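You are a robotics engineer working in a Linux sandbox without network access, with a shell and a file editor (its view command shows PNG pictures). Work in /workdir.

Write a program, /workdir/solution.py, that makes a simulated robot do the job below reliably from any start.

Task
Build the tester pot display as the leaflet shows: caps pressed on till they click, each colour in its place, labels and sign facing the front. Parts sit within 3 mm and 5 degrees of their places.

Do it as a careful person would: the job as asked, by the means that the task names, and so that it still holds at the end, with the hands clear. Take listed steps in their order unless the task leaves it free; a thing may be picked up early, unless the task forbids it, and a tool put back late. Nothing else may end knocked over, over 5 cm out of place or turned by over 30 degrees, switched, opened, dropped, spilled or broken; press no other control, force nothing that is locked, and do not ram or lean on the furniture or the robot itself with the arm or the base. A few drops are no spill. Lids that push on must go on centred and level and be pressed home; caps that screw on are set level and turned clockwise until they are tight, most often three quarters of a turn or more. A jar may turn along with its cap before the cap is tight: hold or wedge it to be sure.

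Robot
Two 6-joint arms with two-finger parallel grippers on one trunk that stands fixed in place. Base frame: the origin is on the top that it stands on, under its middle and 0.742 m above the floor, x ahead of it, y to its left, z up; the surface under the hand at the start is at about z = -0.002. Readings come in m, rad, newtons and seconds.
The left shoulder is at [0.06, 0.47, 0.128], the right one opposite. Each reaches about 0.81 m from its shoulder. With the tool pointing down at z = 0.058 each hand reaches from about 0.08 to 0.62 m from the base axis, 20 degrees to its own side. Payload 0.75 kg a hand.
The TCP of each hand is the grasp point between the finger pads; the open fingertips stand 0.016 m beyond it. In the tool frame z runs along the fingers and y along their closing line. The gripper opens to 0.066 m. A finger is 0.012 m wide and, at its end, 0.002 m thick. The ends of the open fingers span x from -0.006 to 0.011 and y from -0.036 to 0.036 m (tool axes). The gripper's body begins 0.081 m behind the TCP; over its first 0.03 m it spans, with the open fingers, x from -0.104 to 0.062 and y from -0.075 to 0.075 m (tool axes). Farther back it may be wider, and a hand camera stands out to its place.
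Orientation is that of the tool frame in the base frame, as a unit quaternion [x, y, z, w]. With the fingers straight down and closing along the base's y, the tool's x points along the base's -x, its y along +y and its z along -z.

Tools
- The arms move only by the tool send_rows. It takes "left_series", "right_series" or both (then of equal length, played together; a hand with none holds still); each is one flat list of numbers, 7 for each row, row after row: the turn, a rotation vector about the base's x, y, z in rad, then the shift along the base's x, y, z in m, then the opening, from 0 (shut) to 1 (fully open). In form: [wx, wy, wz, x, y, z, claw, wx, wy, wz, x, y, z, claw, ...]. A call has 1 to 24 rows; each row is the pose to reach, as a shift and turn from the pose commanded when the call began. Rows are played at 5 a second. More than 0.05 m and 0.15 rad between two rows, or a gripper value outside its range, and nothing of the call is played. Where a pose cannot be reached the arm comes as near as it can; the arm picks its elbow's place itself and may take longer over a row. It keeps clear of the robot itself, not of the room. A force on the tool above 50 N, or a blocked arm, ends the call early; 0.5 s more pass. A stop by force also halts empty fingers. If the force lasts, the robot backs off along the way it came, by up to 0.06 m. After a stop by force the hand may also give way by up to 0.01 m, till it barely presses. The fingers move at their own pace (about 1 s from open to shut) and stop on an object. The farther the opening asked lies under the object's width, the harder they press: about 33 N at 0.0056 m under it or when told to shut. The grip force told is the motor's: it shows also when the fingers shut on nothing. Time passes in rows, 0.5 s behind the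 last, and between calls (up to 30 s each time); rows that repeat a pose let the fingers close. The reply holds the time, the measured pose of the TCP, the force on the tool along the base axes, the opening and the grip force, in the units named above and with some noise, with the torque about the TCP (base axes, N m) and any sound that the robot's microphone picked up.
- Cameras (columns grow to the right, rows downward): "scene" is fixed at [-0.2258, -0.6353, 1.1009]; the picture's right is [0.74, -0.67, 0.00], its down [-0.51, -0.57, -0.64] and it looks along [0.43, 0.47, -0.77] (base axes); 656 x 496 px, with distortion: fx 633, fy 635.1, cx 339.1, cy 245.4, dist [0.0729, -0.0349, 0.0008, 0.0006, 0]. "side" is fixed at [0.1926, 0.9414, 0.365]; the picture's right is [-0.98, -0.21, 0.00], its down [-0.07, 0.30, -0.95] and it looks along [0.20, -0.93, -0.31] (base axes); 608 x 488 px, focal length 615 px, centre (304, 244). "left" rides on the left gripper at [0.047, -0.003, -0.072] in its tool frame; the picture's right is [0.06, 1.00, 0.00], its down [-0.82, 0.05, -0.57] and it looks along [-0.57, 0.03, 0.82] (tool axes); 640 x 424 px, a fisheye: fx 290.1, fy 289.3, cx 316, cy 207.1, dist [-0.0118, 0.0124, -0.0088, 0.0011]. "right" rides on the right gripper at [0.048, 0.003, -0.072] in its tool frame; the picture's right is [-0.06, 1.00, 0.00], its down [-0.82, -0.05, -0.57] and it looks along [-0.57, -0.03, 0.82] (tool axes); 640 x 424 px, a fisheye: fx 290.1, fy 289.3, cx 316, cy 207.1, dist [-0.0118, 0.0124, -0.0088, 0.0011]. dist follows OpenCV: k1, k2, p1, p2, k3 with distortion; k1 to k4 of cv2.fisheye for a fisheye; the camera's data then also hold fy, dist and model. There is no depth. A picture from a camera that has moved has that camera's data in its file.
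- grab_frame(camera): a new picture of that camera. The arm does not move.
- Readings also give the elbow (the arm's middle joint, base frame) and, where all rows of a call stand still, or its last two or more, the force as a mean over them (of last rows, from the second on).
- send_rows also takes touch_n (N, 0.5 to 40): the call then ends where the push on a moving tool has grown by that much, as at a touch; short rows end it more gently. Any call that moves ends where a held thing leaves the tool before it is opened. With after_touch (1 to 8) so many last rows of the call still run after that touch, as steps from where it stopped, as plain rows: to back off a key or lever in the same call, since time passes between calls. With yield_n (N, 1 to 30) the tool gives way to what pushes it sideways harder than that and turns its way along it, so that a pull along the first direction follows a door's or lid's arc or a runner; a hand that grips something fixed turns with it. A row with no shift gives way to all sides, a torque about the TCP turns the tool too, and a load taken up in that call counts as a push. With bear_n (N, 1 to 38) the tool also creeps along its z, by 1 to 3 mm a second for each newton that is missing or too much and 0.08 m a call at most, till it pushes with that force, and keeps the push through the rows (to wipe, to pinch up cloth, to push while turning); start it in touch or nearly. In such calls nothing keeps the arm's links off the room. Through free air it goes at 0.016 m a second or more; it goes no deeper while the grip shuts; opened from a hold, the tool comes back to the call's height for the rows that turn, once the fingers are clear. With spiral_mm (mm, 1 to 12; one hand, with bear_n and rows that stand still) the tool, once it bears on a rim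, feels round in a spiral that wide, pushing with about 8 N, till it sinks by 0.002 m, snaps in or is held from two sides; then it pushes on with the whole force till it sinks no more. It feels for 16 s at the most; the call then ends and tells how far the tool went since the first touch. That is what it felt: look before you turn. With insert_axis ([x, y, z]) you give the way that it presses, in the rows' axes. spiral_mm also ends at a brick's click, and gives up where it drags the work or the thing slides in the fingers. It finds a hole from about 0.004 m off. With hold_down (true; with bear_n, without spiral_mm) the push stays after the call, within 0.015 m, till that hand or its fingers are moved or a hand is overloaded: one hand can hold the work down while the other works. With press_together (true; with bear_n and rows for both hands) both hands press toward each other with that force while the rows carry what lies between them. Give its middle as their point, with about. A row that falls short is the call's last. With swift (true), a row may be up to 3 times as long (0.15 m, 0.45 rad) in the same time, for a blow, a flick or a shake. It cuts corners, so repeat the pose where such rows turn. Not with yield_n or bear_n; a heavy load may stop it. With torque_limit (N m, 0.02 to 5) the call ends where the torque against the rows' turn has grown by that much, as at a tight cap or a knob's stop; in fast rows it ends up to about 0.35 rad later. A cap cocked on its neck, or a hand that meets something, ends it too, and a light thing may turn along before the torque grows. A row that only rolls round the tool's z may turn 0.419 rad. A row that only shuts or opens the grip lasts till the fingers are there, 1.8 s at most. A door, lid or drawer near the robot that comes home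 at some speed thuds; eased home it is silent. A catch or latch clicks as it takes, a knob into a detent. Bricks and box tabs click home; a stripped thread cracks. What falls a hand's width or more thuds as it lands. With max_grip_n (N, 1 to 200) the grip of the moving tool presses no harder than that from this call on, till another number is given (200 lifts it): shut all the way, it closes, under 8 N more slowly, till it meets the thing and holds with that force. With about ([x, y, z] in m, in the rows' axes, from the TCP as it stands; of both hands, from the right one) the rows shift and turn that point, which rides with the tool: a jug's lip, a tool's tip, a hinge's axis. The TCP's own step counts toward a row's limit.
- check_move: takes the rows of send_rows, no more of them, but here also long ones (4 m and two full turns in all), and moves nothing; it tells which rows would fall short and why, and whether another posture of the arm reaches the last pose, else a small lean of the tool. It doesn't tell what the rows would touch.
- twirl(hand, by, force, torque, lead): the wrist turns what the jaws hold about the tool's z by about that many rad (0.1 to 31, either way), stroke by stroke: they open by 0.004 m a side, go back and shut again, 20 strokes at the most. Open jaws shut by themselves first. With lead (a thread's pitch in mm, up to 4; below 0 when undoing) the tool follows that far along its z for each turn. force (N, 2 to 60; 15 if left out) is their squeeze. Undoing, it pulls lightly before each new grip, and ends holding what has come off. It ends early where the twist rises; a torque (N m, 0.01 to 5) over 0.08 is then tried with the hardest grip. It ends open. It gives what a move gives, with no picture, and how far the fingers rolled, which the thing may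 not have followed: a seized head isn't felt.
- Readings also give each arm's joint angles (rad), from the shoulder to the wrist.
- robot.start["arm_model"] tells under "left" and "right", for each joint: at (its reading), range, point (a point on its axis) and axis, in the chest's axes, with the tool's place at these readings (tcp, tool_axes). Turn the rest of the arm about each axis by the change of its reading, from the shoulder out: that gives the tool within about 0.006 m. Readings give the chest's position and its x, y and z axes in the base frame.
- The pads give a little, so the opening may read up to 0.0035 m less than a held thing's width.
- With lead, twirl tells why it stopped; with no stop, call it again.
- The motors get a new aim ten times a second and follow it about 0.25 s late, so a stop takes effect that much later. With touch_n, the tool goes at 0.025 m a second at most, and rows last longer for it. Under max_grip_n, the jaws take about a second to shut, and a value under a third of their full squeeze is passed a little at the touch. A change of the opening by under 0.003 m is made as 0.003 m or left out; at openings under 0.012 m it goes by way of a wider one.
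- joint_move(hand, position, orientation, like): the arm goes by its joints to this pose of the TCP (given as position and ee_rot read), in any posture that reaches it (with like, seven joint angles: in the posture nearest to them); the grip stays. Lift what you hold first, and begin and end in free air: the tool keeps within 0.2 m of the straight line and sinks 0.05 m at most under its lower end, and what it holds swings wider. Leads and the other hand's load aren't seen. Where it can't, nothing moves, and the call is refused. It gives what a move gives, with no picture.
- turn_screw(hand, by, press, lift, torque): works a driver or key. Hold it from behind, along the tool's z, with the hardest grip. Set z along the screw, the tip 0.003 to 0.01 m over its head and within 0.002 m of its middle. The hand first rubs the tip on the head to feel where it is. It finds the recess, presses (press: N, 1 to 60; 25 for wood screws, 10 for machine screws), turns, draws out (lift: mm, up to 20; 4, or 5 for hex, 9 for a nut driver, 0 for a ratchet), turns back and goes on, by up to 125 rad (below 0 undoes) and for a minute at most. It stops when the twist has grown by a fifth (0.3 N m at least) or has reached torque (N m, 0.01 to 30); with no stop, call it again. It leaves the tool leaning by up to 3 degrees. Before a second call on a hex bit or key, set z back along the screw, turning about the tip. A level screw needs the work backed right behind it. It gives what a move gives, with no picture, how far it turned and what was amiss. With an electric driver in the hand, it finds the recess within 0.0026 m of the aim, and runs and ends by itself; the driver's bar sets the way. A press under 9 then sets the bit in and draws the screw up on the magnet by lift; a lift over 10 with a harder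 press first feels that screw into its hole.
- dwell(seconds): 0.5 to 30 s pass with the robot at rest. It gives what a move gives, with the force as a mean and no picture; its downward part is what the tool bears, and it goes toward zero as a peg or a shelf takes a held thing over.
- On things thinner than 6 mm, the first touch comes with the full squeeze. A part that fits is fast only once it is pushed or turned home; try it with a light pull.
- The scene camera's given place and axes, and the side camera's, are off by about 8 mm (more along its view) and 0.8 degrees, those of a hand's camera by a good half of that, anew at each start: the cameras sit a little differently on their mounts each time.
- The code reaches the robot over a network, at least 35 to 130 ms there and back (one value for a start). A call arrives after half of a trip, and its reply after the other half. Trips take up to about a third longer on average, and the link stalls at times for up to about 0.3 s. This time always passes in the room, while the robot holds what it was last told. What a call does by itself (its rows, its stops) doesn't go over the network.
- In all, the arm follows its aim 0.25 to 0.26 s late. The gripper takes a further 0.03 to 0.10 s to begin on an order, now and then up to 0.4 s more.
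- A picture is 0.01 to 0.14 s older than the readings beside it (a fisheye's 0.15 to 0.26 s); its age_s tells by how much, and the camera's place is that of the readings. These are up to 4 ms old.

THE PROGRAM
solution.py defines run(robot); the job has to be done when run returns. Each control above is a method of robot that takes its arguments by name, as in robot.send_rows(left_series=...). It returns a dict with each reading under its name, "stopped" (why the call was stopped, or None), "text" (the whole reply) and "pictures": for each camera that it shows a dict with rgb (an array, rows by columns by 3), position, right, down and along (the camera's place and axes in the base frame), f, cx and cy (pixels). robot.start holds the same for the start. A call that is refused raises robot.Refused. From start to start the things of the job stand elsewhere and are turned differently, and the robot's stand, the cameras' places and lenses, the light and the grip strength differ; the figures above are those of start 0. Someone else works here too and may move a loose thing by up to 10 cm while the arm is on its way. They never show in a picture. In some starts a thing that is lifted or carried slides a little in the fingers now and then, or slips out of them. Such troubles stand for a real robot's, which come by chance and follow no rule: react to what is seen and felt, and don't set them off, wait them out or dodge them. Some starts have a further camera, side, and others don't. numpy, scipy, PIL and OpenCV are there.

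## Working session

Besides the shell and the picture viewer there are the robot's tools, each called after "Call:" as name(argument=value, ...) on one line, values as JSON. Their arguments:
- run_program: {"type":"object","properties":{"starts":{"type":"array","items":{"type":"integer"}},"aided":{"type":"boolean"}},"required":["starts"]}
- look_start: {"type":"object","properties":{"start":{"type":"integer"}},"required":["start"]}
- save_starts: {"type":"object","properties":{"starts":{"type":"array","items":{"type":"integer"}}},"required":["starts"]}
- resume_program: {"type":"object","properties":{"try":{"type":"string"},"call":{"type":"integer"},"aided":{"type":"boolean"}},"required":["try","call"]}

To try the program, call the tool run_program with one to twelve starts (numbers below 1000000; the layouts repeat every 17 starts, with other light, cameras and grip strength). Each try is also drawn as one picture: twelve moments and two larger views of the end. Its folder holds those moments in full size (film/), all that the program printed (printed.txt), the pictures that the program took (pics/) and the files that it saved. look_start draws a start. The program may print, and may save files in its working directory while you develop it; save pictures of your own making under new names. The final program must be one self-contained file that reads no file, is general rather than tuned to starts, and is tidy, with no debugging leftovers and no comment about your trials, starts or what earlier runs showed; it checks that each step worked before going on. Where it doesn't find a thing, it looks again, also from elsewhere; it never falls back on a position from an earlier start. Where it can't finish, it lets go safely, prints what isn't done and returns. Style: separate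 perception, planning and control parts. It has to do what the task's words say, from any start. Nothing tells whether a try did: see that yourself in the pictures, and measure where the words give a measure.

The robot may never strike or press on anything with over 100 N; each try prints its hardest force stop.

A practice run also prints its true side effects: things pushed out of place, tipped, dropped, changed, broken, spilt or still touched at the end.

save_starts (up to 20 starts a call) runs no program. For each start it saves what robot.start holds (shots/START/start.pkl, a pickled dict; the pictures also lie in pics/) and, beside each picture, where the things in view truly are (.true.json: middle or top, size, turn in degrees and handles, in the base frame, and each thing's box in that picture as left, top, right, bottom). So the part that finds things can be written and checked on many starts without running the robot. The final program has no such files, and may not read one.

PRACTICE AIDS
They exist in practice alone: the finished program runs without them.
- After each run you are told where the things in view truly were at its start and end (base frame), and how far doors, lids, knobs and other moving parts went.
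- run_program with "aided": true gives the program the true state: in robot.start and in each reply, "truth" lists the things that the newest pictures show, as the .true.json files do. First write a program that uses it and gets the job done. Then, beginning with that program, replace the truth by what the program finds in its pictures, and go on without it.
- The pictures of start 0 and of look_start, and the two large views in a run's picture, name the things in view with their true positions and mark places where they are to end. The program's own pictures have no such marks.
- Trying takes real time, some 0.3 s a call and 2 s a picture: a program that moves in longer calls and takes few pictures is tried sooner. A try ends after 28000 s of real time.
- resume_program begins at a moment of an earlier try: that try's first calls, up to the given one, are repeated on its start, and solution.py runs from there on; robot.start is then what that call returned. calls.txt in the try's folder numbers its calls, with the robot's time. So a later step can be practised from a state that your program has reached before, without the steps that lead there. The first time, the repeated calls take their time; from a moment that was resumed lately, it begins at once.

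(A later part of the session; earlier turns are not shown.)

Call:
run_program(starts=[60,61,62,63,64,65,66,67,68,69,70,71])

```text
start 60: the program ran to its end; ended at 1312 s after 1001 calls; force stops 0; side effects: none; picture: runs/042_start60/film.png
truly, at the start (base frame, m): display base middle [0.251, 0.027, 0.009], turned 170.0 degrees; short post middle [0.443, -0.484, 0.034], turned 93.0 degrees; short post middle [0.634, -0.348, 0.034], turned 5.0 degrees; long post middle [0.361, -0.41, 0.067], turned -93.0 degrees; long post middle [0.421, -0.414, 0.067], turned -93.0 degrees; long shelf middle [0.315, -0.189, 0.001], turned -28.0 degrees; short shelf middle [0.222, -0.307, 0.001], turned 173.0 degrees; sign arch middle [0.527, 0.246, 0.044], turned -94.0 degrees; header sign middle [0.548, -0.372, 0.036], turned -94.0 degrees; red tester pot middle [0.346, 0.254, 0.022], turned -81.0 degrees; orange tester pot middle [0.453, 0.339, 0.022], turned -148.0 degrees; yellow tester pot middle [0.25, 0.183, 0.022], turned -103.0 degrees; green tester pot middle [0.372, 0.356, 0.022], turned -85.0 degrees; teal tester pot middle [0.213, 0.352, 0.022], turned -80.0 degrees; blue tester pot middle [0.47, 0.079, 0.022], turned -134.0 degrees; purple tester pot middle [0.172, 0.25, 0.022], turned 113.0 degrees
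truly, at the end (base frame, m): display base middle [0.251, 0.027, 0.009], turned 170.0 degrees; short post middle [0.148, 0.043, 0.044], turned 108.0 degrees; short post middle [0.355, 0.005, 0.044], turned 54.0 degrees; long post middle [0.311, -0.052, 0.072], turned -88.0 degrees; long post middle [0.168, -0.025, 0.072], turned -88.0 degrees; long shelf middle [0.251, 0.024, 0.067], turned -10.0 degrees; short shelf middle [0.24, -0.04, 0.117], turned 169.0 degrees; sign arch middle [0.239, -0.039, 0.162], turned -11.0 degrees; header sign middle [0.238, -0.039, 0.225], turned 170.0 degrees; red tester pot middle [0.357, 0.07, 0.042], turned 169.0 degrees; orange tester pot middle [0.294, 0.082, 0.042], turned 170.0 degrees; yellow tester pot middle [0.231, 0.092, 0.042], turned 171.0 degrees; green tester pot middle [0.168, 0.104, 0.042], turned 169.0 degrees; teal tester pot middle [0.314, 0.012, 0.092], turned 170.0 degrees; blue tester pot middle [0.252, 0.024, 0.092], turned 169.0 degrees; purple tester pot middle [0.188, 0.036, 0.092], turned 169.0 degrees
The display is built.

start 61: the program ran to its end; ended at 1469 s after 1047 calls; force stops 0; side effects: none; picture: runs/042_start61/film.png
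truly, at the start (base frame, m): display base middle [0.299, 0.073, 0.004], turned 172.0 degrees; short post middle [0.382, -0.268, 0.029], turned -161.0 degrees; short post middle [0.2, -0.374, 0.029], turned -16.0 degrees; long post middle [0.412, -0.351, 0.062], turned -95.0 degrees; long post middle [0.472, -0.356, 0.062], turned -95.0 degrees; long shelf middle [0.306, -0.128, -0.004], turned 1.0 degrees; short shelf middle [0.253, -0.216, -0.004], turned -4.0 degrees; sign arch middle [0.536, 0.33, 0.039], turned -92.0 degrees; header sign middle [0.559, -0.3, 0.031], turned -95.0 degrees; red tester pot middle [0.394, 0.332, 0.017], turned -85.0 degrees; orange tester pot middle [0.467, 0.424, 0.017], turned -114.0 degrees; yellow tester pot middle [0.282, 0.232, 0.017], turned -69.0 degrees; green tester pot middle [0.388, 0.397, 0.017], turned -111.0 degrees; teal tester pot middle [0.274, 0.416, 0.017], turned -79.0 degrees; blue tester pot middle [0.492, 0.174, 0.017], turned -115.0 degrees; purple tester pot middle [0.179, 0.271, 0.017], turned -84.0 degrees
truly, at the end (base frame, m): display base middle [0.299, 0.073, 0.004], turned 172.0 degrees; short post middle [0.403, 0.055, 0.039], turned -109.0 degrees; short post middle [0.196, 0.084, 0.039], turned -97.0 degrees; long post middle [0.363, -0.004, 0.067], turned -49.0 degrees; long post middle [0.218, 0.016, 0.067], turned -85.0 degrees; long shelf middle [0.3, 0.069, 0.062], turned 172.0 degrees; short shelf middle [0.291, 0.006, 0.112], turned -8.0 degrees; sign arch middle [0.29, 0.006, 0.157], turned 172.0 degrees; header sign middle [0.29, 0.006, 0.22], turned 172.0 degrees; red tester pot middle [0.402, 0.12, 0.037], turned 172.0 degrees; orange tester pot middle [0.34, 0.128, 0.037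], turned 172.0 degrees; yellow tester pot middle [0.277, 0.137, 0.037], turned 172.0 degrees; green tester pot middle [0.212, 0.146, 0.037], turned 172.0 degrees; teal tester pot middle [0.363, 0.061, 0.087], turned 171.0 degrees; blue tester pot middle [0.301, 0.069, 0.087], turned 171.0 degrees; purple tester pot middle [0.236, 0.079, 0.087], turned 172.0 degrees
Setback: the cap is not where it was.
The display is built.

start 62: the program ran to its end; ended at 1723 s after 1306 calls; force stops 0; side effects: none; picture: runs/042_start62/film.png
truly, at the start (base frame, m): display base middle [0.405, -0.1, 0.004], turned -95.0 degrees; short post middle [0.477, -0.468, 0.029], turned 144.0 degrees; short post middle [0.153, -0.056, 0.029], turned 91.0 degrees; long post middle [0.338, -0.471, 0.062], turned -93.0 degrees; long post middle [0.397, -0.474, 0.062], turned -93.0 degrees; long shelf middle [0.229, -0.272, -0.004], turned -6.0 degrees; short shelf middle [0.312, -0.358, -0.004], turned -3.0 degrees; sign arch middle [0.518, 0.181, 0.039], turned -94.0 degrees; header sign middle [0.577, -0.462, 0.031], turned -107.0 degrees; red tester pot middle [0.361, 0.188, 0.017], turned -71.0 degrees; orange tester pot middle [0.45, 0.284, 0.017], turned -101.0 degrees; yellow tester pot middle [0.186, 0.062, 0.017], turned -49.0 degrees; green tester pot middle [0.386, 0.266, 0.017], turned -104.0 degrees; teal tester pot middle [0.18, 0.287, 0.017], turned -63.0 degrees; blue tester pot middle [0.459, 0.115, 0.017], turned -11.0 degrees; purple tester pot middle [0.269, 0.137, 0.017], turned -96.0 degrees
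truly, at the end (base frame, m): display base middle [0.405, -0.1, 0.004], turned -95.0 degrees; short post middle [0.4, -0.205, 0.039], turned 144.0 degrees; short post middle [0.418, 0.005, 0.039], turned 116.0 degrees; long post middle [0.465, -0.178, 0.067], turned -17.0 degrees; long post middle [0.478, -0.033, 0.067], turned 115.0 degrees; long shelf middle [0.409, -0.101, 0.062], turned -95.0 degrees; short shelf middle [0.472, -0.106, 0.112], turned -95.0 degrees; sign arch middle [0.472, -0.106, 0.157], turned -95.0 degrees; header sign middle [0.472, -0.106, 0.22], turned -95.0 degrees; red tester pot middle [0.353, 0.0, 0.037], turned -95.0 degrees; orange tester pot middle [0.347, -0.063, 0.037], turned -94.0 degrees; yellow tester pot middle [0.342, -0.127, 0.037], turned -95.0 degrees; green tester pot middle [0.337, -0.19, 0.037], turned -96.0 degrees; teal tester pot middle [0.413, -0.037, 0.087], turned -93.0 degrees; blue tester pot middle [0.408, -0.102, 0.087], turned -94.0 degrees; purple tester pot middle [0.404, -0.164, 0.087], turned -95.0 degrees
Setback: the left arm was stopped: stopped in row 7 (left hand): the held thing left the tool; the commanded pose is now the measured one.
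Setback: the left arm was stopped: stopped in row 4 (left hand): the held thing left the tool; the commanded pose is now the measured one.
Setback: the left arm was stopped: stopped in row 6 (left hand): the held thing left the tool; the commanded pose is now the measured one.
The display is built.

start 63: the program ran to its end; ended at 2451 s after 1120 calls; force stops 0; side effects: none; picture: runs/042_start63/film.png
truly, at the start (base frame, m): display base middle [0.337, -0.035, 0.008], turned -12.0 degrees; short post middle [0.229, -0.508, 0.034], turned -146.0 degrees; short post middle [0.252, -0.364, 0.015], turned -165.0 degrees; long post middle [0.374, -0.43, 0.066], turned -87.0 degrees; long post middle [0.434, -0.428, 0.066], turned -87.0 degrees; long shelf middle [0.298, -0.236, 0.0], turned -168.0 degrees; short shelf middle [0.315, -0.345, 0.0], turned 3.0 degrees; sign arch middle [0.463, 0.249, 0.043], turned -87.0 degrees; header sign middle [0.595, -0.362, 0.035], turned -83.0 degrees; red tester pot middle [0.303, 0.253, 0.021], turned -75.0 degrees; orange tester pot middle [0.397, 0.34, 0.021], turned -120.0 degrees; yellow tester pot middle [0.17, 0.134, 0.021], turned -91.0 degrees; green tester pot middle [0.317, 0.329, 0.021], turned -87.0 degrees; teal tester pot middle [0.096, 0.29, 0.021], turned -71.0 degrees; blue tester pot middle [0.395, 0.138, 0.021], turned -132.0 degrees; purple tester pot middle [0.191, 0.214, 0.021], turned 90.0 degrees
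truly, at the end (base frame, m): display base middle [0.337, -0.035, 0.008], turned -12.0 degrees; short post middle [0.236, -0.01, 0.044], turned -146.0 degrees; short post middle [0.252, -0.364, 0.015], turned -165.0 degrees; long post middle [0.374, -0.43, 0.066], turned -87.0 degrees; long post middle [0.434, -0.428, 0.066], turned -87.0 degrees; long shelf middle [0.298, -0.236, 0.0], turned -168.0 degrees; short shelf middle [0.315, -0.345, 0.0], turned 3.0 degrees; sign arch middle [0.463, 0.249, 0.043], turned -87.0 degrees; header sign middle [0.595, -0.362, 0.035], turned -83.0 degrees; red tester pot middle [0.231, -0.074, 0.041], turned -13.0 degrees; orange tester pot middle [0.293, -0.088, 0.041], turned -13.0 degrees; yellow tester pot middle [0.356, -0.101, 0.041], turned -10.0 degrees; green tester pot middle [0.418, -0.113, 0.041], turned -11.0 degrees; teal tester pot middle [0.096, 0.29, 0.021], turned -71.0 degrees; blue tester pot middle [0.395, 0.138, 0.021], turned -132.0 degrees; purple tester pot middle [0.191, 0.214, 0.021], turned 90.0 degrees
Setback: the short post was not found.
Setback: the short post was not found.
Setback: the short post was not found.
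Not done: place the short post, place the long shelf, place the cap, place the cap, place the teal, place the blue, place the purple, place the long post, place the long post, place the short shelf, place the pink, place the grey, place the arch, place the sign.

start 64: the program ran to its end; ended at 1516 s after 1085 calls; force stops 0; side effects: none; picture: runs/042_start64/film.png
truly, at the start (base frame, m): display base middle [0.294, -0.026, 0.005], turned -19.0 degrees; short post middle [0.138, -0.356, 0.03], turned -108.0 degrees; short post middle [0.401, -0.524, 0.03], turned 30.0 degrees; long post middle [0.361, -0.425, 0.063], turned -92.0 degrees; long post middle [0.421, -0.427, 0.063], turned -92.0 degrees; long shelf middle [0.259, -0.23, -0.003], turned -12.0 degrees; short shelf middle [0.287, -0.336, -0.003], turned -4.0 degrees; sign arch middle [0.466, 0.251, 0.04], turned -90.0 degrees; header sign middle [0.57, -0.397, 0.032], turned -91.0 degrees; red tester pot middle [0.318, 0.243, 0.018], turned -68.0 degrees; orange tester pot middle [0.389, 0.331, 0.018], turned -119.0 degrees; yellow tester pot middle [0.203, 0.174, 0.018], turned -54.0 degrees; green tester pot middle [0.322, 0.314, 0.018], turned -101.0 degrees; teal tester pot middle [0.176, 0.325, 0.018], turned -56.0 degrees; blue tester pot middle [0.384, 0.154, 0.018], turned -113.0 degrees; purple tester pot middle [0.112, 0.22, 0.018], turned -115.0 degrees
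truly, at the end (base frame, m): display base middle [0.294, -0.026, 0.005], turned -19.0 degrees; short post middle [0.196, 0.011, 0.04], turned -163.0 degrees; short post middle [0.395, -0.056, 0.04], turned 120.0 degrees; long post middle [0.246, 0.061, 0.068], turned -36.0 degrees; long post middle [0.385, 0.014, 0.068], turned 120.0 degrees; long shelf middle [0.296, -0.023, 0.063], turned -19.0 degrees; short shelf middle [0.316, 0.038, 0.113], turned 161.0 degrees; sign arch middle [0.316, 0.038, 0.158], turned 161.0 degrees; header sign middle [0.316, 0.037, 0.221], turned -19.0 degrees; red tester pot middle [0.183, -0.053, 0.038], turned -20.0 degrees; orange tester pot middle [0.244, -0.075, 0.038], turned -19.0 degrees; yellow tester pot middle [0.305, -0.095, 0.038], turned -19.0 degrees; green tester pot middle [0.364, -0.114, 0.038], turned -18.0 degrees; teal tester pot middle [0.236, -0.004, 0.088], turned -20.0 degrees; blue tester pot middle [0.296, -0.023, 0.088], turned -19.0 degrees; purple tester pot middle [0.355, -0.043, 0.088], turned -20.0 degrees
Setback: the blue is not where it was.
The display is built.

start 65: the program ran to its end; ended at 1478 s after 1073 calls; force stops 0; side effects: none; picture: runs/042_start65/film.png
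truly, at the start (base frame, m): display base middle [0.354, -0.161, 0.007], turned -161.0 degrees; short post middle [0.569, -0.519, 0.032], turned 19.0 degrees; short post middle [0.577, -0.564, 0.032], turned 139.0 degrees; long post middle [0.387, -0.525, 0.065], turned -78.0 degrees; long post middle [0.446, -0.513, 0.065], turned -78.0 degrees; long shelf middle [0.348, -0.334, -0.001], turned -172.0 degrees; short shelf middle [0.307, -0.439, -0.001], turned -6.0 degrees; sign arch middle [0.473, 0.164, 0.042], turned -84.0 degrees; header sign middle [0.648, -0.45, 0.034], turned -94.0 degrees; red tester pot middle [0.319, 0.148, 0.02], turned -55.0 degrees; orange tester pot middle [0.39, 0.231, 0.02], turned -107.0 degrees; yellow tester pot middle [0.239, 0.026, 0.02], turned -86.0 degrees; green tester pot middle [0.302, 0.224, 0.02], turned -101.0 degrees; teal tester pot middle [0.146, 0.12, 0.02], turned -73.0 degrees; blue tester pot middle [0.425, 0.03, 0.02], turned -160.0 degrees; purple tester pot middle [0.24, 0.127, 0.02], turned -39.0 degrees
truly, at the end (base frame, m): display base middle [0.354, -0.161, 0.007], turned -161.0 degrees; short post middle [0.455, -0.13, 0.042], turned 74.0 degrees; short post middle [0.256, -0.197, 0.042], turned 146.0 degrees; long post middle [0.307, -0.248, 0.07], turned -35.0 degrees; long post middle [0.445, -0.201, 0.07], turned -48.0 degrees; long shelf middle [0.356, -0.163, 0.064], turned -161.0 degrees; short shelf middle [0.377, -0.224, 0.115], turned 19.0 degrees; sign arch middle [0.376, -0.225, 0.16], turned -161.0 degrees; header sign middle [0.377, -0.225, 0.223], turned -161.0 degrees; red tester pot middle [0.426, -0.073, 0.04], turned -162.0 degrees; orange tester pot middle [0.365, -0.093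, 0.04], turned -161.0 degrees; yellow tester pot middle [0.304, -0.114, 0.04], turned -161.0 degrees; green tester pot middle [0.243, -0.134, 0.04], turned -162.0 degrees; teal tester pot middle [0.417, -0.143, 0.089], turned -162.0 degrees; blue tester pot middle [0.356, -0.162, 0.089], turned -162.0 degrees; purple tester pot middle [0.296, -0.184, 0.089], turned -160.0 degrees
The display is built.

start 66: the program ran to its end; ended at 1485 s after 1112 calls; force stops 0; side effects: none; picture: runs/042_start66/film.png
truly, at the start (base frame, m): display base middle [0.391, 0.046, 0.008], turned 91.0 degrees; short post middle [0.141, -0.285, 0.033], turned -140.0 degrees; short post middle [0.2, -0.234, 0.033], turned -160.0 degrees; long post middle [0.369, -0.335, 0.066], turned -80.0 degrees; long post middle [0.428, -0.324, 0.066], turned -80.0 degrees; long shelf middle [0.355, -0.177, 0.0], turned 6.0 degrees; short shelf middle [0.155, 0.007, 0.0], turned -61.0 degrees; sign arch middle [0.511, 0.336, 0.043], turned -92.0 degrees; header sign middle [0.585, -0.287, 0.035], turned -101.0 degrees; red tester pot middle [0.369, 0.346, 0.021], turned -85.0 degrees; orange tester pot middle [0.44, 0.43, 0.021], turned -111.0 degrees; yellow tester pot middle [0.194, 0.169, 0.021], turned -78.0 degrees; green tester pot middle [0.352, 0.434, 0.021], turned -9.0 degrees; teal tester pot middle [0.136, 0.33, 0.021], turned -53.0 degrees; blue tester pot middle [0.425, 0.244, 0.021], turned -121.0 degrees; purple tester pot middle [0.268, 0.262, 0.021], turned -98.0 degrees
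truly, at the end (base frame, m): display base middle [0.391, 0.046, 0.008], turned 91.0 degrees; short post middle [0.386, 0.151, 0.043], turned 46.0 degrees; short post middle [0.389, -0.059, 0.043], turned 171.0 degrees; long post middle [0.325, -0.028, 0.071], turned -82.0 degrees; long post middle [0.322, 0.117, 0.071], turned -47.0 degrees; long shelf middle [0.388, 0.047, 0.066], turned -89.0 degrees; short shelf middle [0.324, 0.045, 0.116], turned -89.0 degrees; sign arch middle [0.324, 0.044, 0.161], turned 91.0 degrees; header sign middle [0.324, 0.043, 0.224], turned 91.0 degrees; red tester pot middle [0.453, -0.049, 0.041], turned 92.0 degrees; orange tester pot middle [0.452, 0.014, 0.041], turned 91.0 degrees; yellow tester pot middle [0.451, 0.079, 0.041], turned 91.0 degrees; green tester pot middle [0.451, 0.143, 0.041], turned 91.0 degrees; teal tester pot middle [0.388, -0.017, 0.091], turned 89.0 degrees; blue tester pot middle [0.388, 0.047, 0.091], turned 91.0 degrees; purple tester pot middle [0.387, 0.111, 0.091], turned 91.0 degrees
Setback: the cap is not where it was.
The display is built.

start 67: the program ran to its end; ended at 1303 s after 1005 calls; force stops 0; side effects: none; picture: runs/042_start67/film.png
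truly, at the start (base frame, m): display base middle [0.364, 0.039, 0.012], turned -174.0 degrees; short post middle [0.401, -0.419, 0.037], turned 166.0 degrees; short post middle [0.611, -0.248, 0.037], turned -21.0 degrees; long post middle [0.368, -0.34, 0.07], turned -89.0 degrees; long post middle [0.428, -0.339, 0.07], turned -89.0 degrees; long shelf middle [0.176, -0.143, 0.004], turned 167.0 degrees; short shelf middle [0.092, -0.263, 0.004], turned -164.0 degrees; sign arch middle [0.482, 0.338, 0.047], turned -89.0 degrees; header sign middle [0.543, -0.331, 0.039], turned -93.0 degrees; red tester pot middle [0.322, 0.329, 0.025], turned -56.0 degrees; orange tester pot middle [0.419, 0.42, 0.025], turned -131.0 degrees; yellow tester pot middle [0.316, 0.192, 0.025], turned -96.0 degrees; green tester pot middle [0.306, 0.406, 0.025], turned -104.0 degrees; teal tester pot middle [0.143, 0.334, 0.025], turned -172.0 degrees; blue tester pot middle [0.406, 0.2, 0.025], turned -115.0 degrees; purple tester pot middle [0.16, 0.259, 0.025], turned -61.0 degrees
truly, at the end (base frame, m): display base middle [0.364, 0.039, 0.012], turned -174.0 degrees; short post middle [0.259, 0.026, 0.047], turned -80.0 degrees; short post middle [0.469, 0.047, 0.047], turned 9.0 degrees; long post middle [0.298, -0.034, 0.075], turned -12.0 degrees; long post middle [0.443, -0.02, 0.075], turned -61.0 degrees; long shelf middle [0.364, 0.036, 0.07], turned 5.0 degrees; short shelf middle [0.371, -0.027, 0.12], turned 6.0 degrees; sign arch middle [0.37, -0.027, 0.165], turned 5.0 degrees; header sign middle [0.372, -0.027, 0.228], turned -175.0 degrees; red tester pot middle [0.453, 0.11, 0.045], turned -175.0 degrees; orange tester pot middle [0.389, 0.103, 0.045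], turned -174.0 degrees; yellow tester pot middle [0.326, 0.096, 0.045], turned -174.0 degrees; green tester pot middle [0.263, 0.09, 0.045], turned -175.0 degrees; teal tester pot middle [0.427, 0.041, 0.095], turned -173.0 degrees; blue tester pot middle [0.365, 0.035, 0.095], turned -175.0 degrees; purple tester pot middle [0.3, 0.03, 0.095], turned -175.0 degrees
The display is built.

start 68: the program ran to its end; ended at 1277 s after 998 calls; force stops 0; side effects: none; picture: runs/042_start68/film.png
truly, at the start (base frame, m): display base middle [0.322, 0.087, 0.011], turned -98.0 degrees; short post middle [0.143, -0.366, 0.036], turned 31.0 degrees; short post middle [0.473, -0.056, 0.036], turned 98.0 degrees; long post middle [0.355, -0.324, 0.069], turned -112.0 degrees; long post middle [0.411, -0.346, 0.069], turned -112.0 degrees; long shelf middle [0.324, -0.128, 0.003], turned 170.0 degrees; short shelf middle [0.303, -0.21, 0.003], turned -8.0 degrees; sign arch middle [0.545, 0.35, 0.046], turned -100.0 degrees; header sign middle [0.621, -0.274, 0.038], turned -107.0 degrees; red tester pot middle [0.409, 0.379, 0.024], turned 64.0 degrees; orange tester pot middle [0.49, 0.446, 0.024], turned -126.0 degrees; yellow tester pot middle [0.177, 0.186, 0.024], turned -88.0 degrees; green tester pot middle [0.407, 0.455, 0.024], turned -134.0 degrees; teal tester pot middle [0.293, 0.471, 0.024], turned -67.0 degrees; blue tester pot middle [0.518, 0.142, 0.024], turned -165.0 degrees; purple tester pot middle [0.226, 0.288, 0.024], turned -66.0 degrees
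truly, at the end (base frame, m): display base middle [0.322, 0.087, 0.011], turned -98.0 degrees; short post middle [0.311, -0.018, 0.046], turned -42.0 degrees; short post middle [0.341, 0.19, 0.046], turned 132.0 degrees; long post middle [0.399, 0.15, 0.074], turned 52.0 degrees; long post middle [0.379, 0.005, 0.074], turned 64.0 degrees; long shelf middle [0.326, 0.087, 0.069], turned 82.0 degrees; short shelf middle [0.389, 0.078, 0.119], turned -98.0 degrees; sign arch middle [0.389, 0.076, 0.164], turned -98.0 degrees; header sign middle [0.39, 0.077, 0.227], turned -98.0 degrees; red tester pot middle [0.276, 0.189, 0.044], turned -97.0 degrees; orange tester pot middle [0.267, 0.126, 0.044], turned -99.0 degrees; yellow tester pot middle [0.258, 0.062, 0.044], turned -97.0 degrees; green tester pot middle [0.249, 0.001, 0.044], turned -98.0 degrees; teal tester pot middle [0.335, 0.15, 0.094], turned -99.0 degrees; blue tester pot middle [0.326, 0.087, 0.094], turned -99.0 degrees; purple tester pot middle [0.317, 0.023, 0.094], turned -98.0 degrees
The display is built.

start 69: the program ran to its end; ended at 1487 s after 1062 calls; force stops 0; side effects: none; picture: runs/042_start69/film.png
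truly, at the start (base frame, m): display base middle [0.247, 0.014, 0.011], turned 95.0 degrees; short post middle [0.34, -0.42, 0.036], turned -58.0 degrees; short post middle [0.486, -0.403, 0.036], turned -17.0 degrees; long post middle [0.364, -0.358, 0.069], turned -89.0 degrees; long post middle [0.424, -0.357, 0.069], turned -89.0 degrees; long shelf middle [0.381, -0.195, 0.003], turned 0.0 degrees; short shelf middle [0.114, -0.248, 0.003], turned 171.0 degrees; sign arch middle [0.47, 0.319, 0.046], turned -89.0 degrees; header sign middle [0.557, -0.291, 0.038], turned -93.0 degrees; red tester pot middle [0.303, 0.326, 0.024], turned -68.0 degrees; orange tester pot middle [0.379, 0.399, 0.024], turned -114.0 degrees; yellow tester pot middle [0.102, 0.173, 0.024], turned 3.0 degrees; green tester pot middle [0.304, 0.392, 0.024], turned -86.0 degrees; teal tester pot middle [0.166, 0.33, 0.024], turned -81.0 degrees; blue tester pot middle [0.39, 0.178, 0.024], turned -162.0 degrees; purple tester pot middle [0.236, 0.246, 0.024], turned -111.0 degrees
truly, at the end (base frame, m): display base middle [0.247, 0.014, 0.011], turned 95.0 degrees; short post middle [0.254, -0.091, 0.046], turned -11.0 degrees; short post middle [0.235, 0.118, 0.046], turned 174.0 degrees; long post middle [0.187, -0.065, 0.074], turned -78.0 degrees; long post middle [0.174, 0.08, 0.074], turned -19.0 degrees; long shelf middle [0.245, 0.014, 0.069], turned 95.0 degrees; short shelf middle [0.181, 0.007, 0.119], turned -85.0 degrees; sign arch middle [0.181, 0.007, 0.164], turned 95.0 degrees; header sign middle [0.181, 0.006, 0.227], turned 95.0 degrees; red tester pot middle [0.316, -0.078, 0.044], turned 95.0 degrees; orange tester pot middle [0.311, -0.013, 0.044],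 turned 95.0 degrees; yellow tester pot middle [0.305, 0.051, 0.044], turned 96.0 degrees; green tester pot middle [0.299, 0.114, 0.044], turned 95.0 degrees; teal tester pot middle [0.251, -0.05, 0.094], turned 95.0 degrees; blue tester pot middle [0.245, 0.013, 0.094], turned 96.0 degrees; purple tester pot middle [0.24, 0.077, 0.094], turned 95.0 degrees
Setback: the yellow is not where it was.
The display is built.

start 70: the program ran to its end; ended at 1420 s after 1074 calls; force stops 0; side effects: none; picture: runs/042_start70/film.png
truly, at the start (base frame, m): display base middle [0.372, -0.075, 0.009], turned -12.0 degrees; short post middle [0.185, -0.197, 0.035], turned -171.0 degrees; short post middle [0.494, -0.577, 0.035], turned 160.0 degrees; long post middle [0.326, -0.478, 0.067], turned -89.0 degrees; long post middle [0.386, -0.478, 0.067], turned -89.0 degrees; long shelf middle [0.376, -0.238, 0.001], turned 171.0 degrees; short shelf middle [0.272, -0.377, 0.001], turned -7.0 degrees; sign arch middle [0.5, 0.155, 0.044], turned -97.0 degrees; header sign middle [0.536, -0.446, 0.036], turned -63.0 degrees; red tester pot middle [0.351, 0.178, 0.022], turned -94.0 degrees; orange tester pot middle [0.446, 0.269, 0.022], turned -121.0 degrees; yellow tester pot middle [0.174, 0.02, 0.022], turned -85.0 degrees; green tester pot middle [0.362, 0.277, 0.022], turned -93.0 degrees; teal tester pot middle [0.192, 0.321, 0.022], turned 143.0 degrees; blue tester pot middle [0.422, 0.12, 0.022], turned -104.0 degrees; purple tester pot middle [0.267, 0.205, 0.022], turned 47.0 degrees
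truly, at the end (base frame, m): display base middle [0.372, -0.075, 0.009], turned -12.0 degrees; short post middle [0.27, -0.051, 0.045], turned 153.0 degrees; short post middle [0.475, -0.093, 0.045], turned -116.0 degrees; long post middle [0.314, 0.005, 0.072], turned -5.0 degrees; long post middle [0.457, -0.024, 0.072], turned 175.0 degrees; long shelf middle [0.373, -0.072, 0.067], turned 169.0 degrees; short shelf middle [0.386, -0.009, 0.117], turned 168.0 degrees; sign arch middle [0.386, -0.01, 0.162], turned -12.0 degrees; header sign middle [0.387, -0.01, 0.225], turned -12.0 degrees; red tester pot middle [0.266, -0.115, 0.042], turned -12.0 degrees; orange tester pot middle [0.33, -0.128, 0.042], turned -11.0 degrees; yellow tester pot middle [0.391, -0.142, 0.042], turned -12.0 degrees; green tester pot middle [0.454, -0.154, 0.042], turned -12.0 degrees; teal tester pot middle [0.309, -0.059, 0.092], turned -9.0 degrees; blue tester pot middle [0.374, -0.072, 0.092], turned -11.0 degrees; purple tester pot middle [0.435, -0.083, 0.092], turned -12.0 degrees
Setback: the red is not where it was.
The display is built.

start 71: the program ran to its end; ended at 1806 s after 1397 calls; force stops 0; side effects: none; picture: runs/042_start71/film.png
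truly, at the start (base frame, m): display base middle [0.314, -0.048, 0.004], turned -177.0 degrees; short post middle [0.346, -0.474, 0.03], turned 70.0 degrees; short post middle [0.498, -0.223, 0.03], turned 19.0 degrees; long post middle [0.402, -0.4, 0.062], turned -91.0 degrees; long post middle [0.462, -0.402, 0.062], turned -91.0 degrees; long shelf middle [0.335, -0.23, -0.004], turned 11.0 degrees; short shelf middle [0.334, -0.318, -0.004], turned 5.0 degrees; sign arch middle [0.478, 0.279, 0.039], turned -86.0 degrees; header sign middle [0.589, -0.336, 0.031], turned -99.0 degrees; red tester pot middle [0.321, 0.255, 0.017], turned -41.0 degrees; orange tester pot middle [0.396, 0.366, 0.017], turned -113.0 degrees; yellow tester pot middle [0.153, 0.096, 0.017], turned 119.0 degrees; green tester pot middle [0.304, 0.358, 0.017], turned -15.0 degrees; teal tester pot middle [0.175, 0.347, 0.017], turned -77.0 degrees; blue tester pot middle [0.464, 0.126, 0.017], turned 49.0 degrees; purple tester pot middle [0.189, 0.269, 0.017], turned -67.0 degrees
truly, at the end (base frame, m): display base middle [0.314, -0.048, 0.004], turned -177.0 degrees; short post middle [0.21, -0.057, 0.04], turned 72.0 degrees; short post middle [0.42, -0.047, 0.04], turned -2.0 degrees; long post middle [0.39, -0.112, 0.067], turned -62.0 degrees; long post middle [0.245, -0.118, 0.067], turned -85.0 degrees; long shelf middle [0.315, -0.052, 0.062], turned 3.0 degrees; short shelf middle [0.318, -0.116, 0.112], turned 3.0 degrees; sign arch middle [0.317, -0.115, 0.157], turned -177.0 degrees; header sign middle [0.317, -0.115, 0.22], turned -177.0 degrees; red tester pot middle [0.408, 0.017, 0.037], turned -178.0 degrees; orange tester pot middle [0.344, 0.014, 0.037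], turned -177.0 degrees; yellow tester pot middle [0.28, 0.011, 0.037], turned -177.0 degrees; green tester pot middle [0.216, 0.008, 0.037], turned -177.0 degrees; teal tester pot middle [0.379, -0.049, 0.087], turned -177.0 degrees; blue tester pot middle [0.316, -0.052, 0.087], turned -179.0 degrees; purple tester pot middle [0.252, -0.057, 0.087], turned -178.0 degrees
Setback: the left arm was stopped: stopped in row 6 (left hand): the held thing left the tool; the commanded pose is now the measured one.
Setback: the short shelf is not where it was.
Setback: the arch does not go into its place.
The display is built.
```

View /workdir/runs/042_start63/film.png

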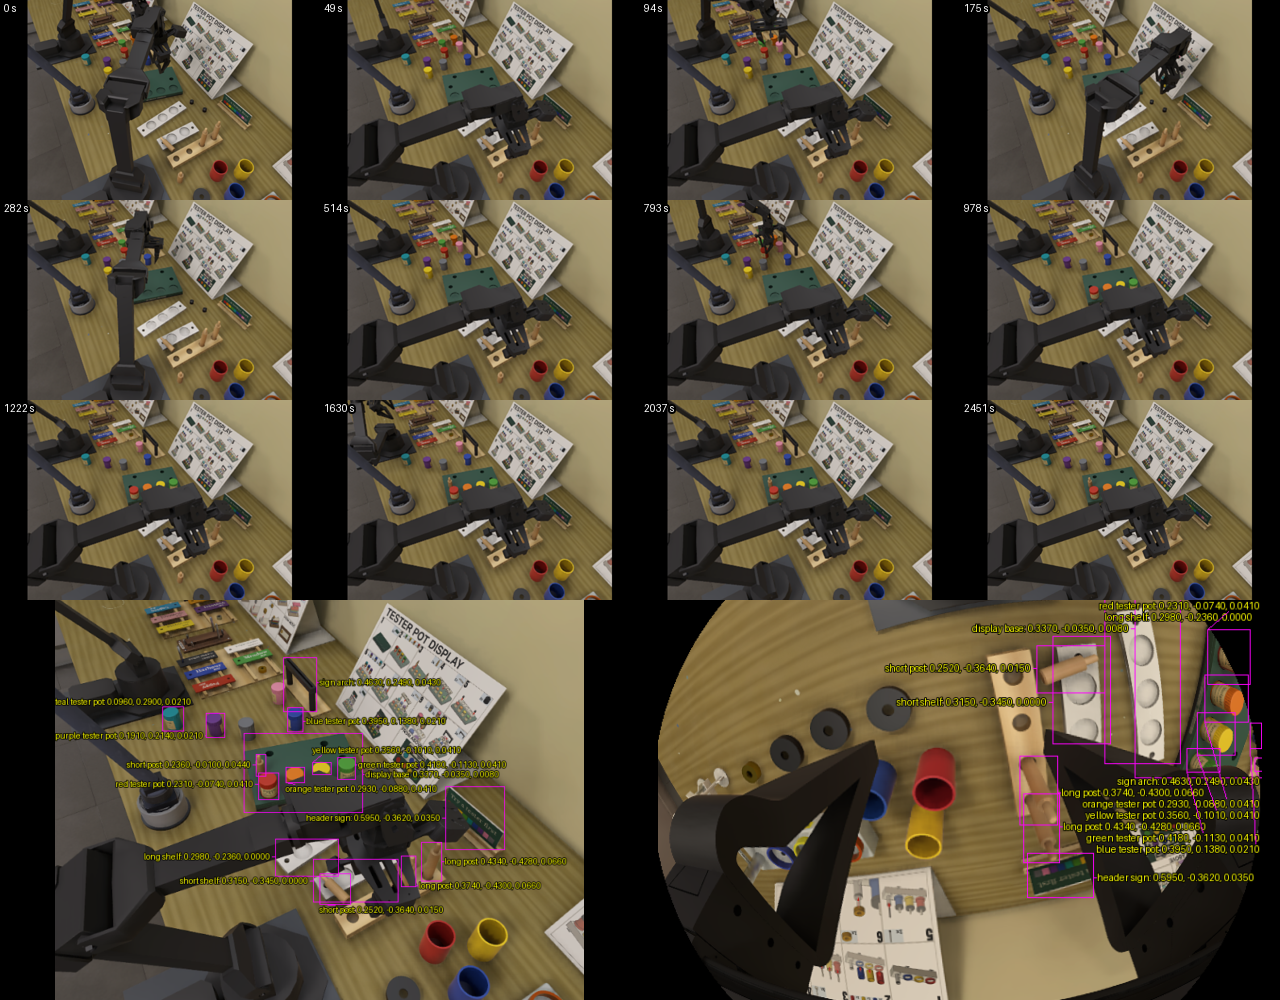

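```bash
cd /workdir && cat dev/ends.py; python dev/ends.py 042; ls runs/042_start63 runs/042_start63/pics | head -30; ls runs/042_start63/pics | wc -l; for s in 60 61 62 64 65 66 67 68 69 70 71; do echo $s $(grep -c -i "click\|snap" runs/042_start$s/calls.txt); done; ls -d runs/*start12 runs/*start46 runs/*start29
```

```text
"""ends.py RUNPREFIX [k]: one of the last front pictures of each try, upright -> view/a.png"""
import sys,glob,os,json,cv2,numpy as np
k=int(sys.argv[2]) if len(sys.argv)>2 else -3; ims=[]
for d in sorted(glob.glob(f'/workdir/runs/{sys.argv[1]}*')):
    F=sorted([f for f in glob.glob(d+'/pics/*.json') if 'true' not in f],key=lambda f:int(os.path.basename(f).split('_')[0]))
    f=F[k]; P=json.load(open(f)); im=cv2.imread(f[:-4]+'png')
    a=np.degrees(np.arctan2(P['right'][2],-P['down'][2])); c=(P['cx'],P['cy']+90)
    M=cv2.getRotationMatrix2D((P['cx'],P['cy']-75),a,1.1); M[:,2]+=[190-P['cx'],165-P['cy']+75]
    o=cv2.warpAffine(im,M,(380,330)); o=(255*(o/255.)**.7).astype(np.uint8); cv2.putText(o,d.split('start')[-1],(4,22),0,.8,(0,255,255),2); ims.append(o)
while len(ims)%4: ims.append(0*ims[0])
cv2.imwrite('/workdir/view/a.png',np.vstack([np.hstack(ims[i:i+4]) for i in range(0,len(ims),4)]))
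runs/042_start63:
calls.txt
film
film.png
pics
printed.txt
solution.py

runs/042_start63/pics:
000_left.json
000_left.png
000_right.json
000_right.png
000_scene.json
000_scene.png
000_side.json
000_side.png
012_left.json
012_left.png
017_left.json
017_left.png
022_left.json
022_left.png
027_left.json
027_left.png
032_left.json
032_left.png
037_left.json
037_left.png
042_left.json
474
60 0
61 0
62 0
64 0
65 0
66 0
67 0
68 0
69 0
70 0
71 0
runs/033_start12
runs/035_start12
runs/039_start46ls: cannot access 'runs/*start29': No such file or directory
```

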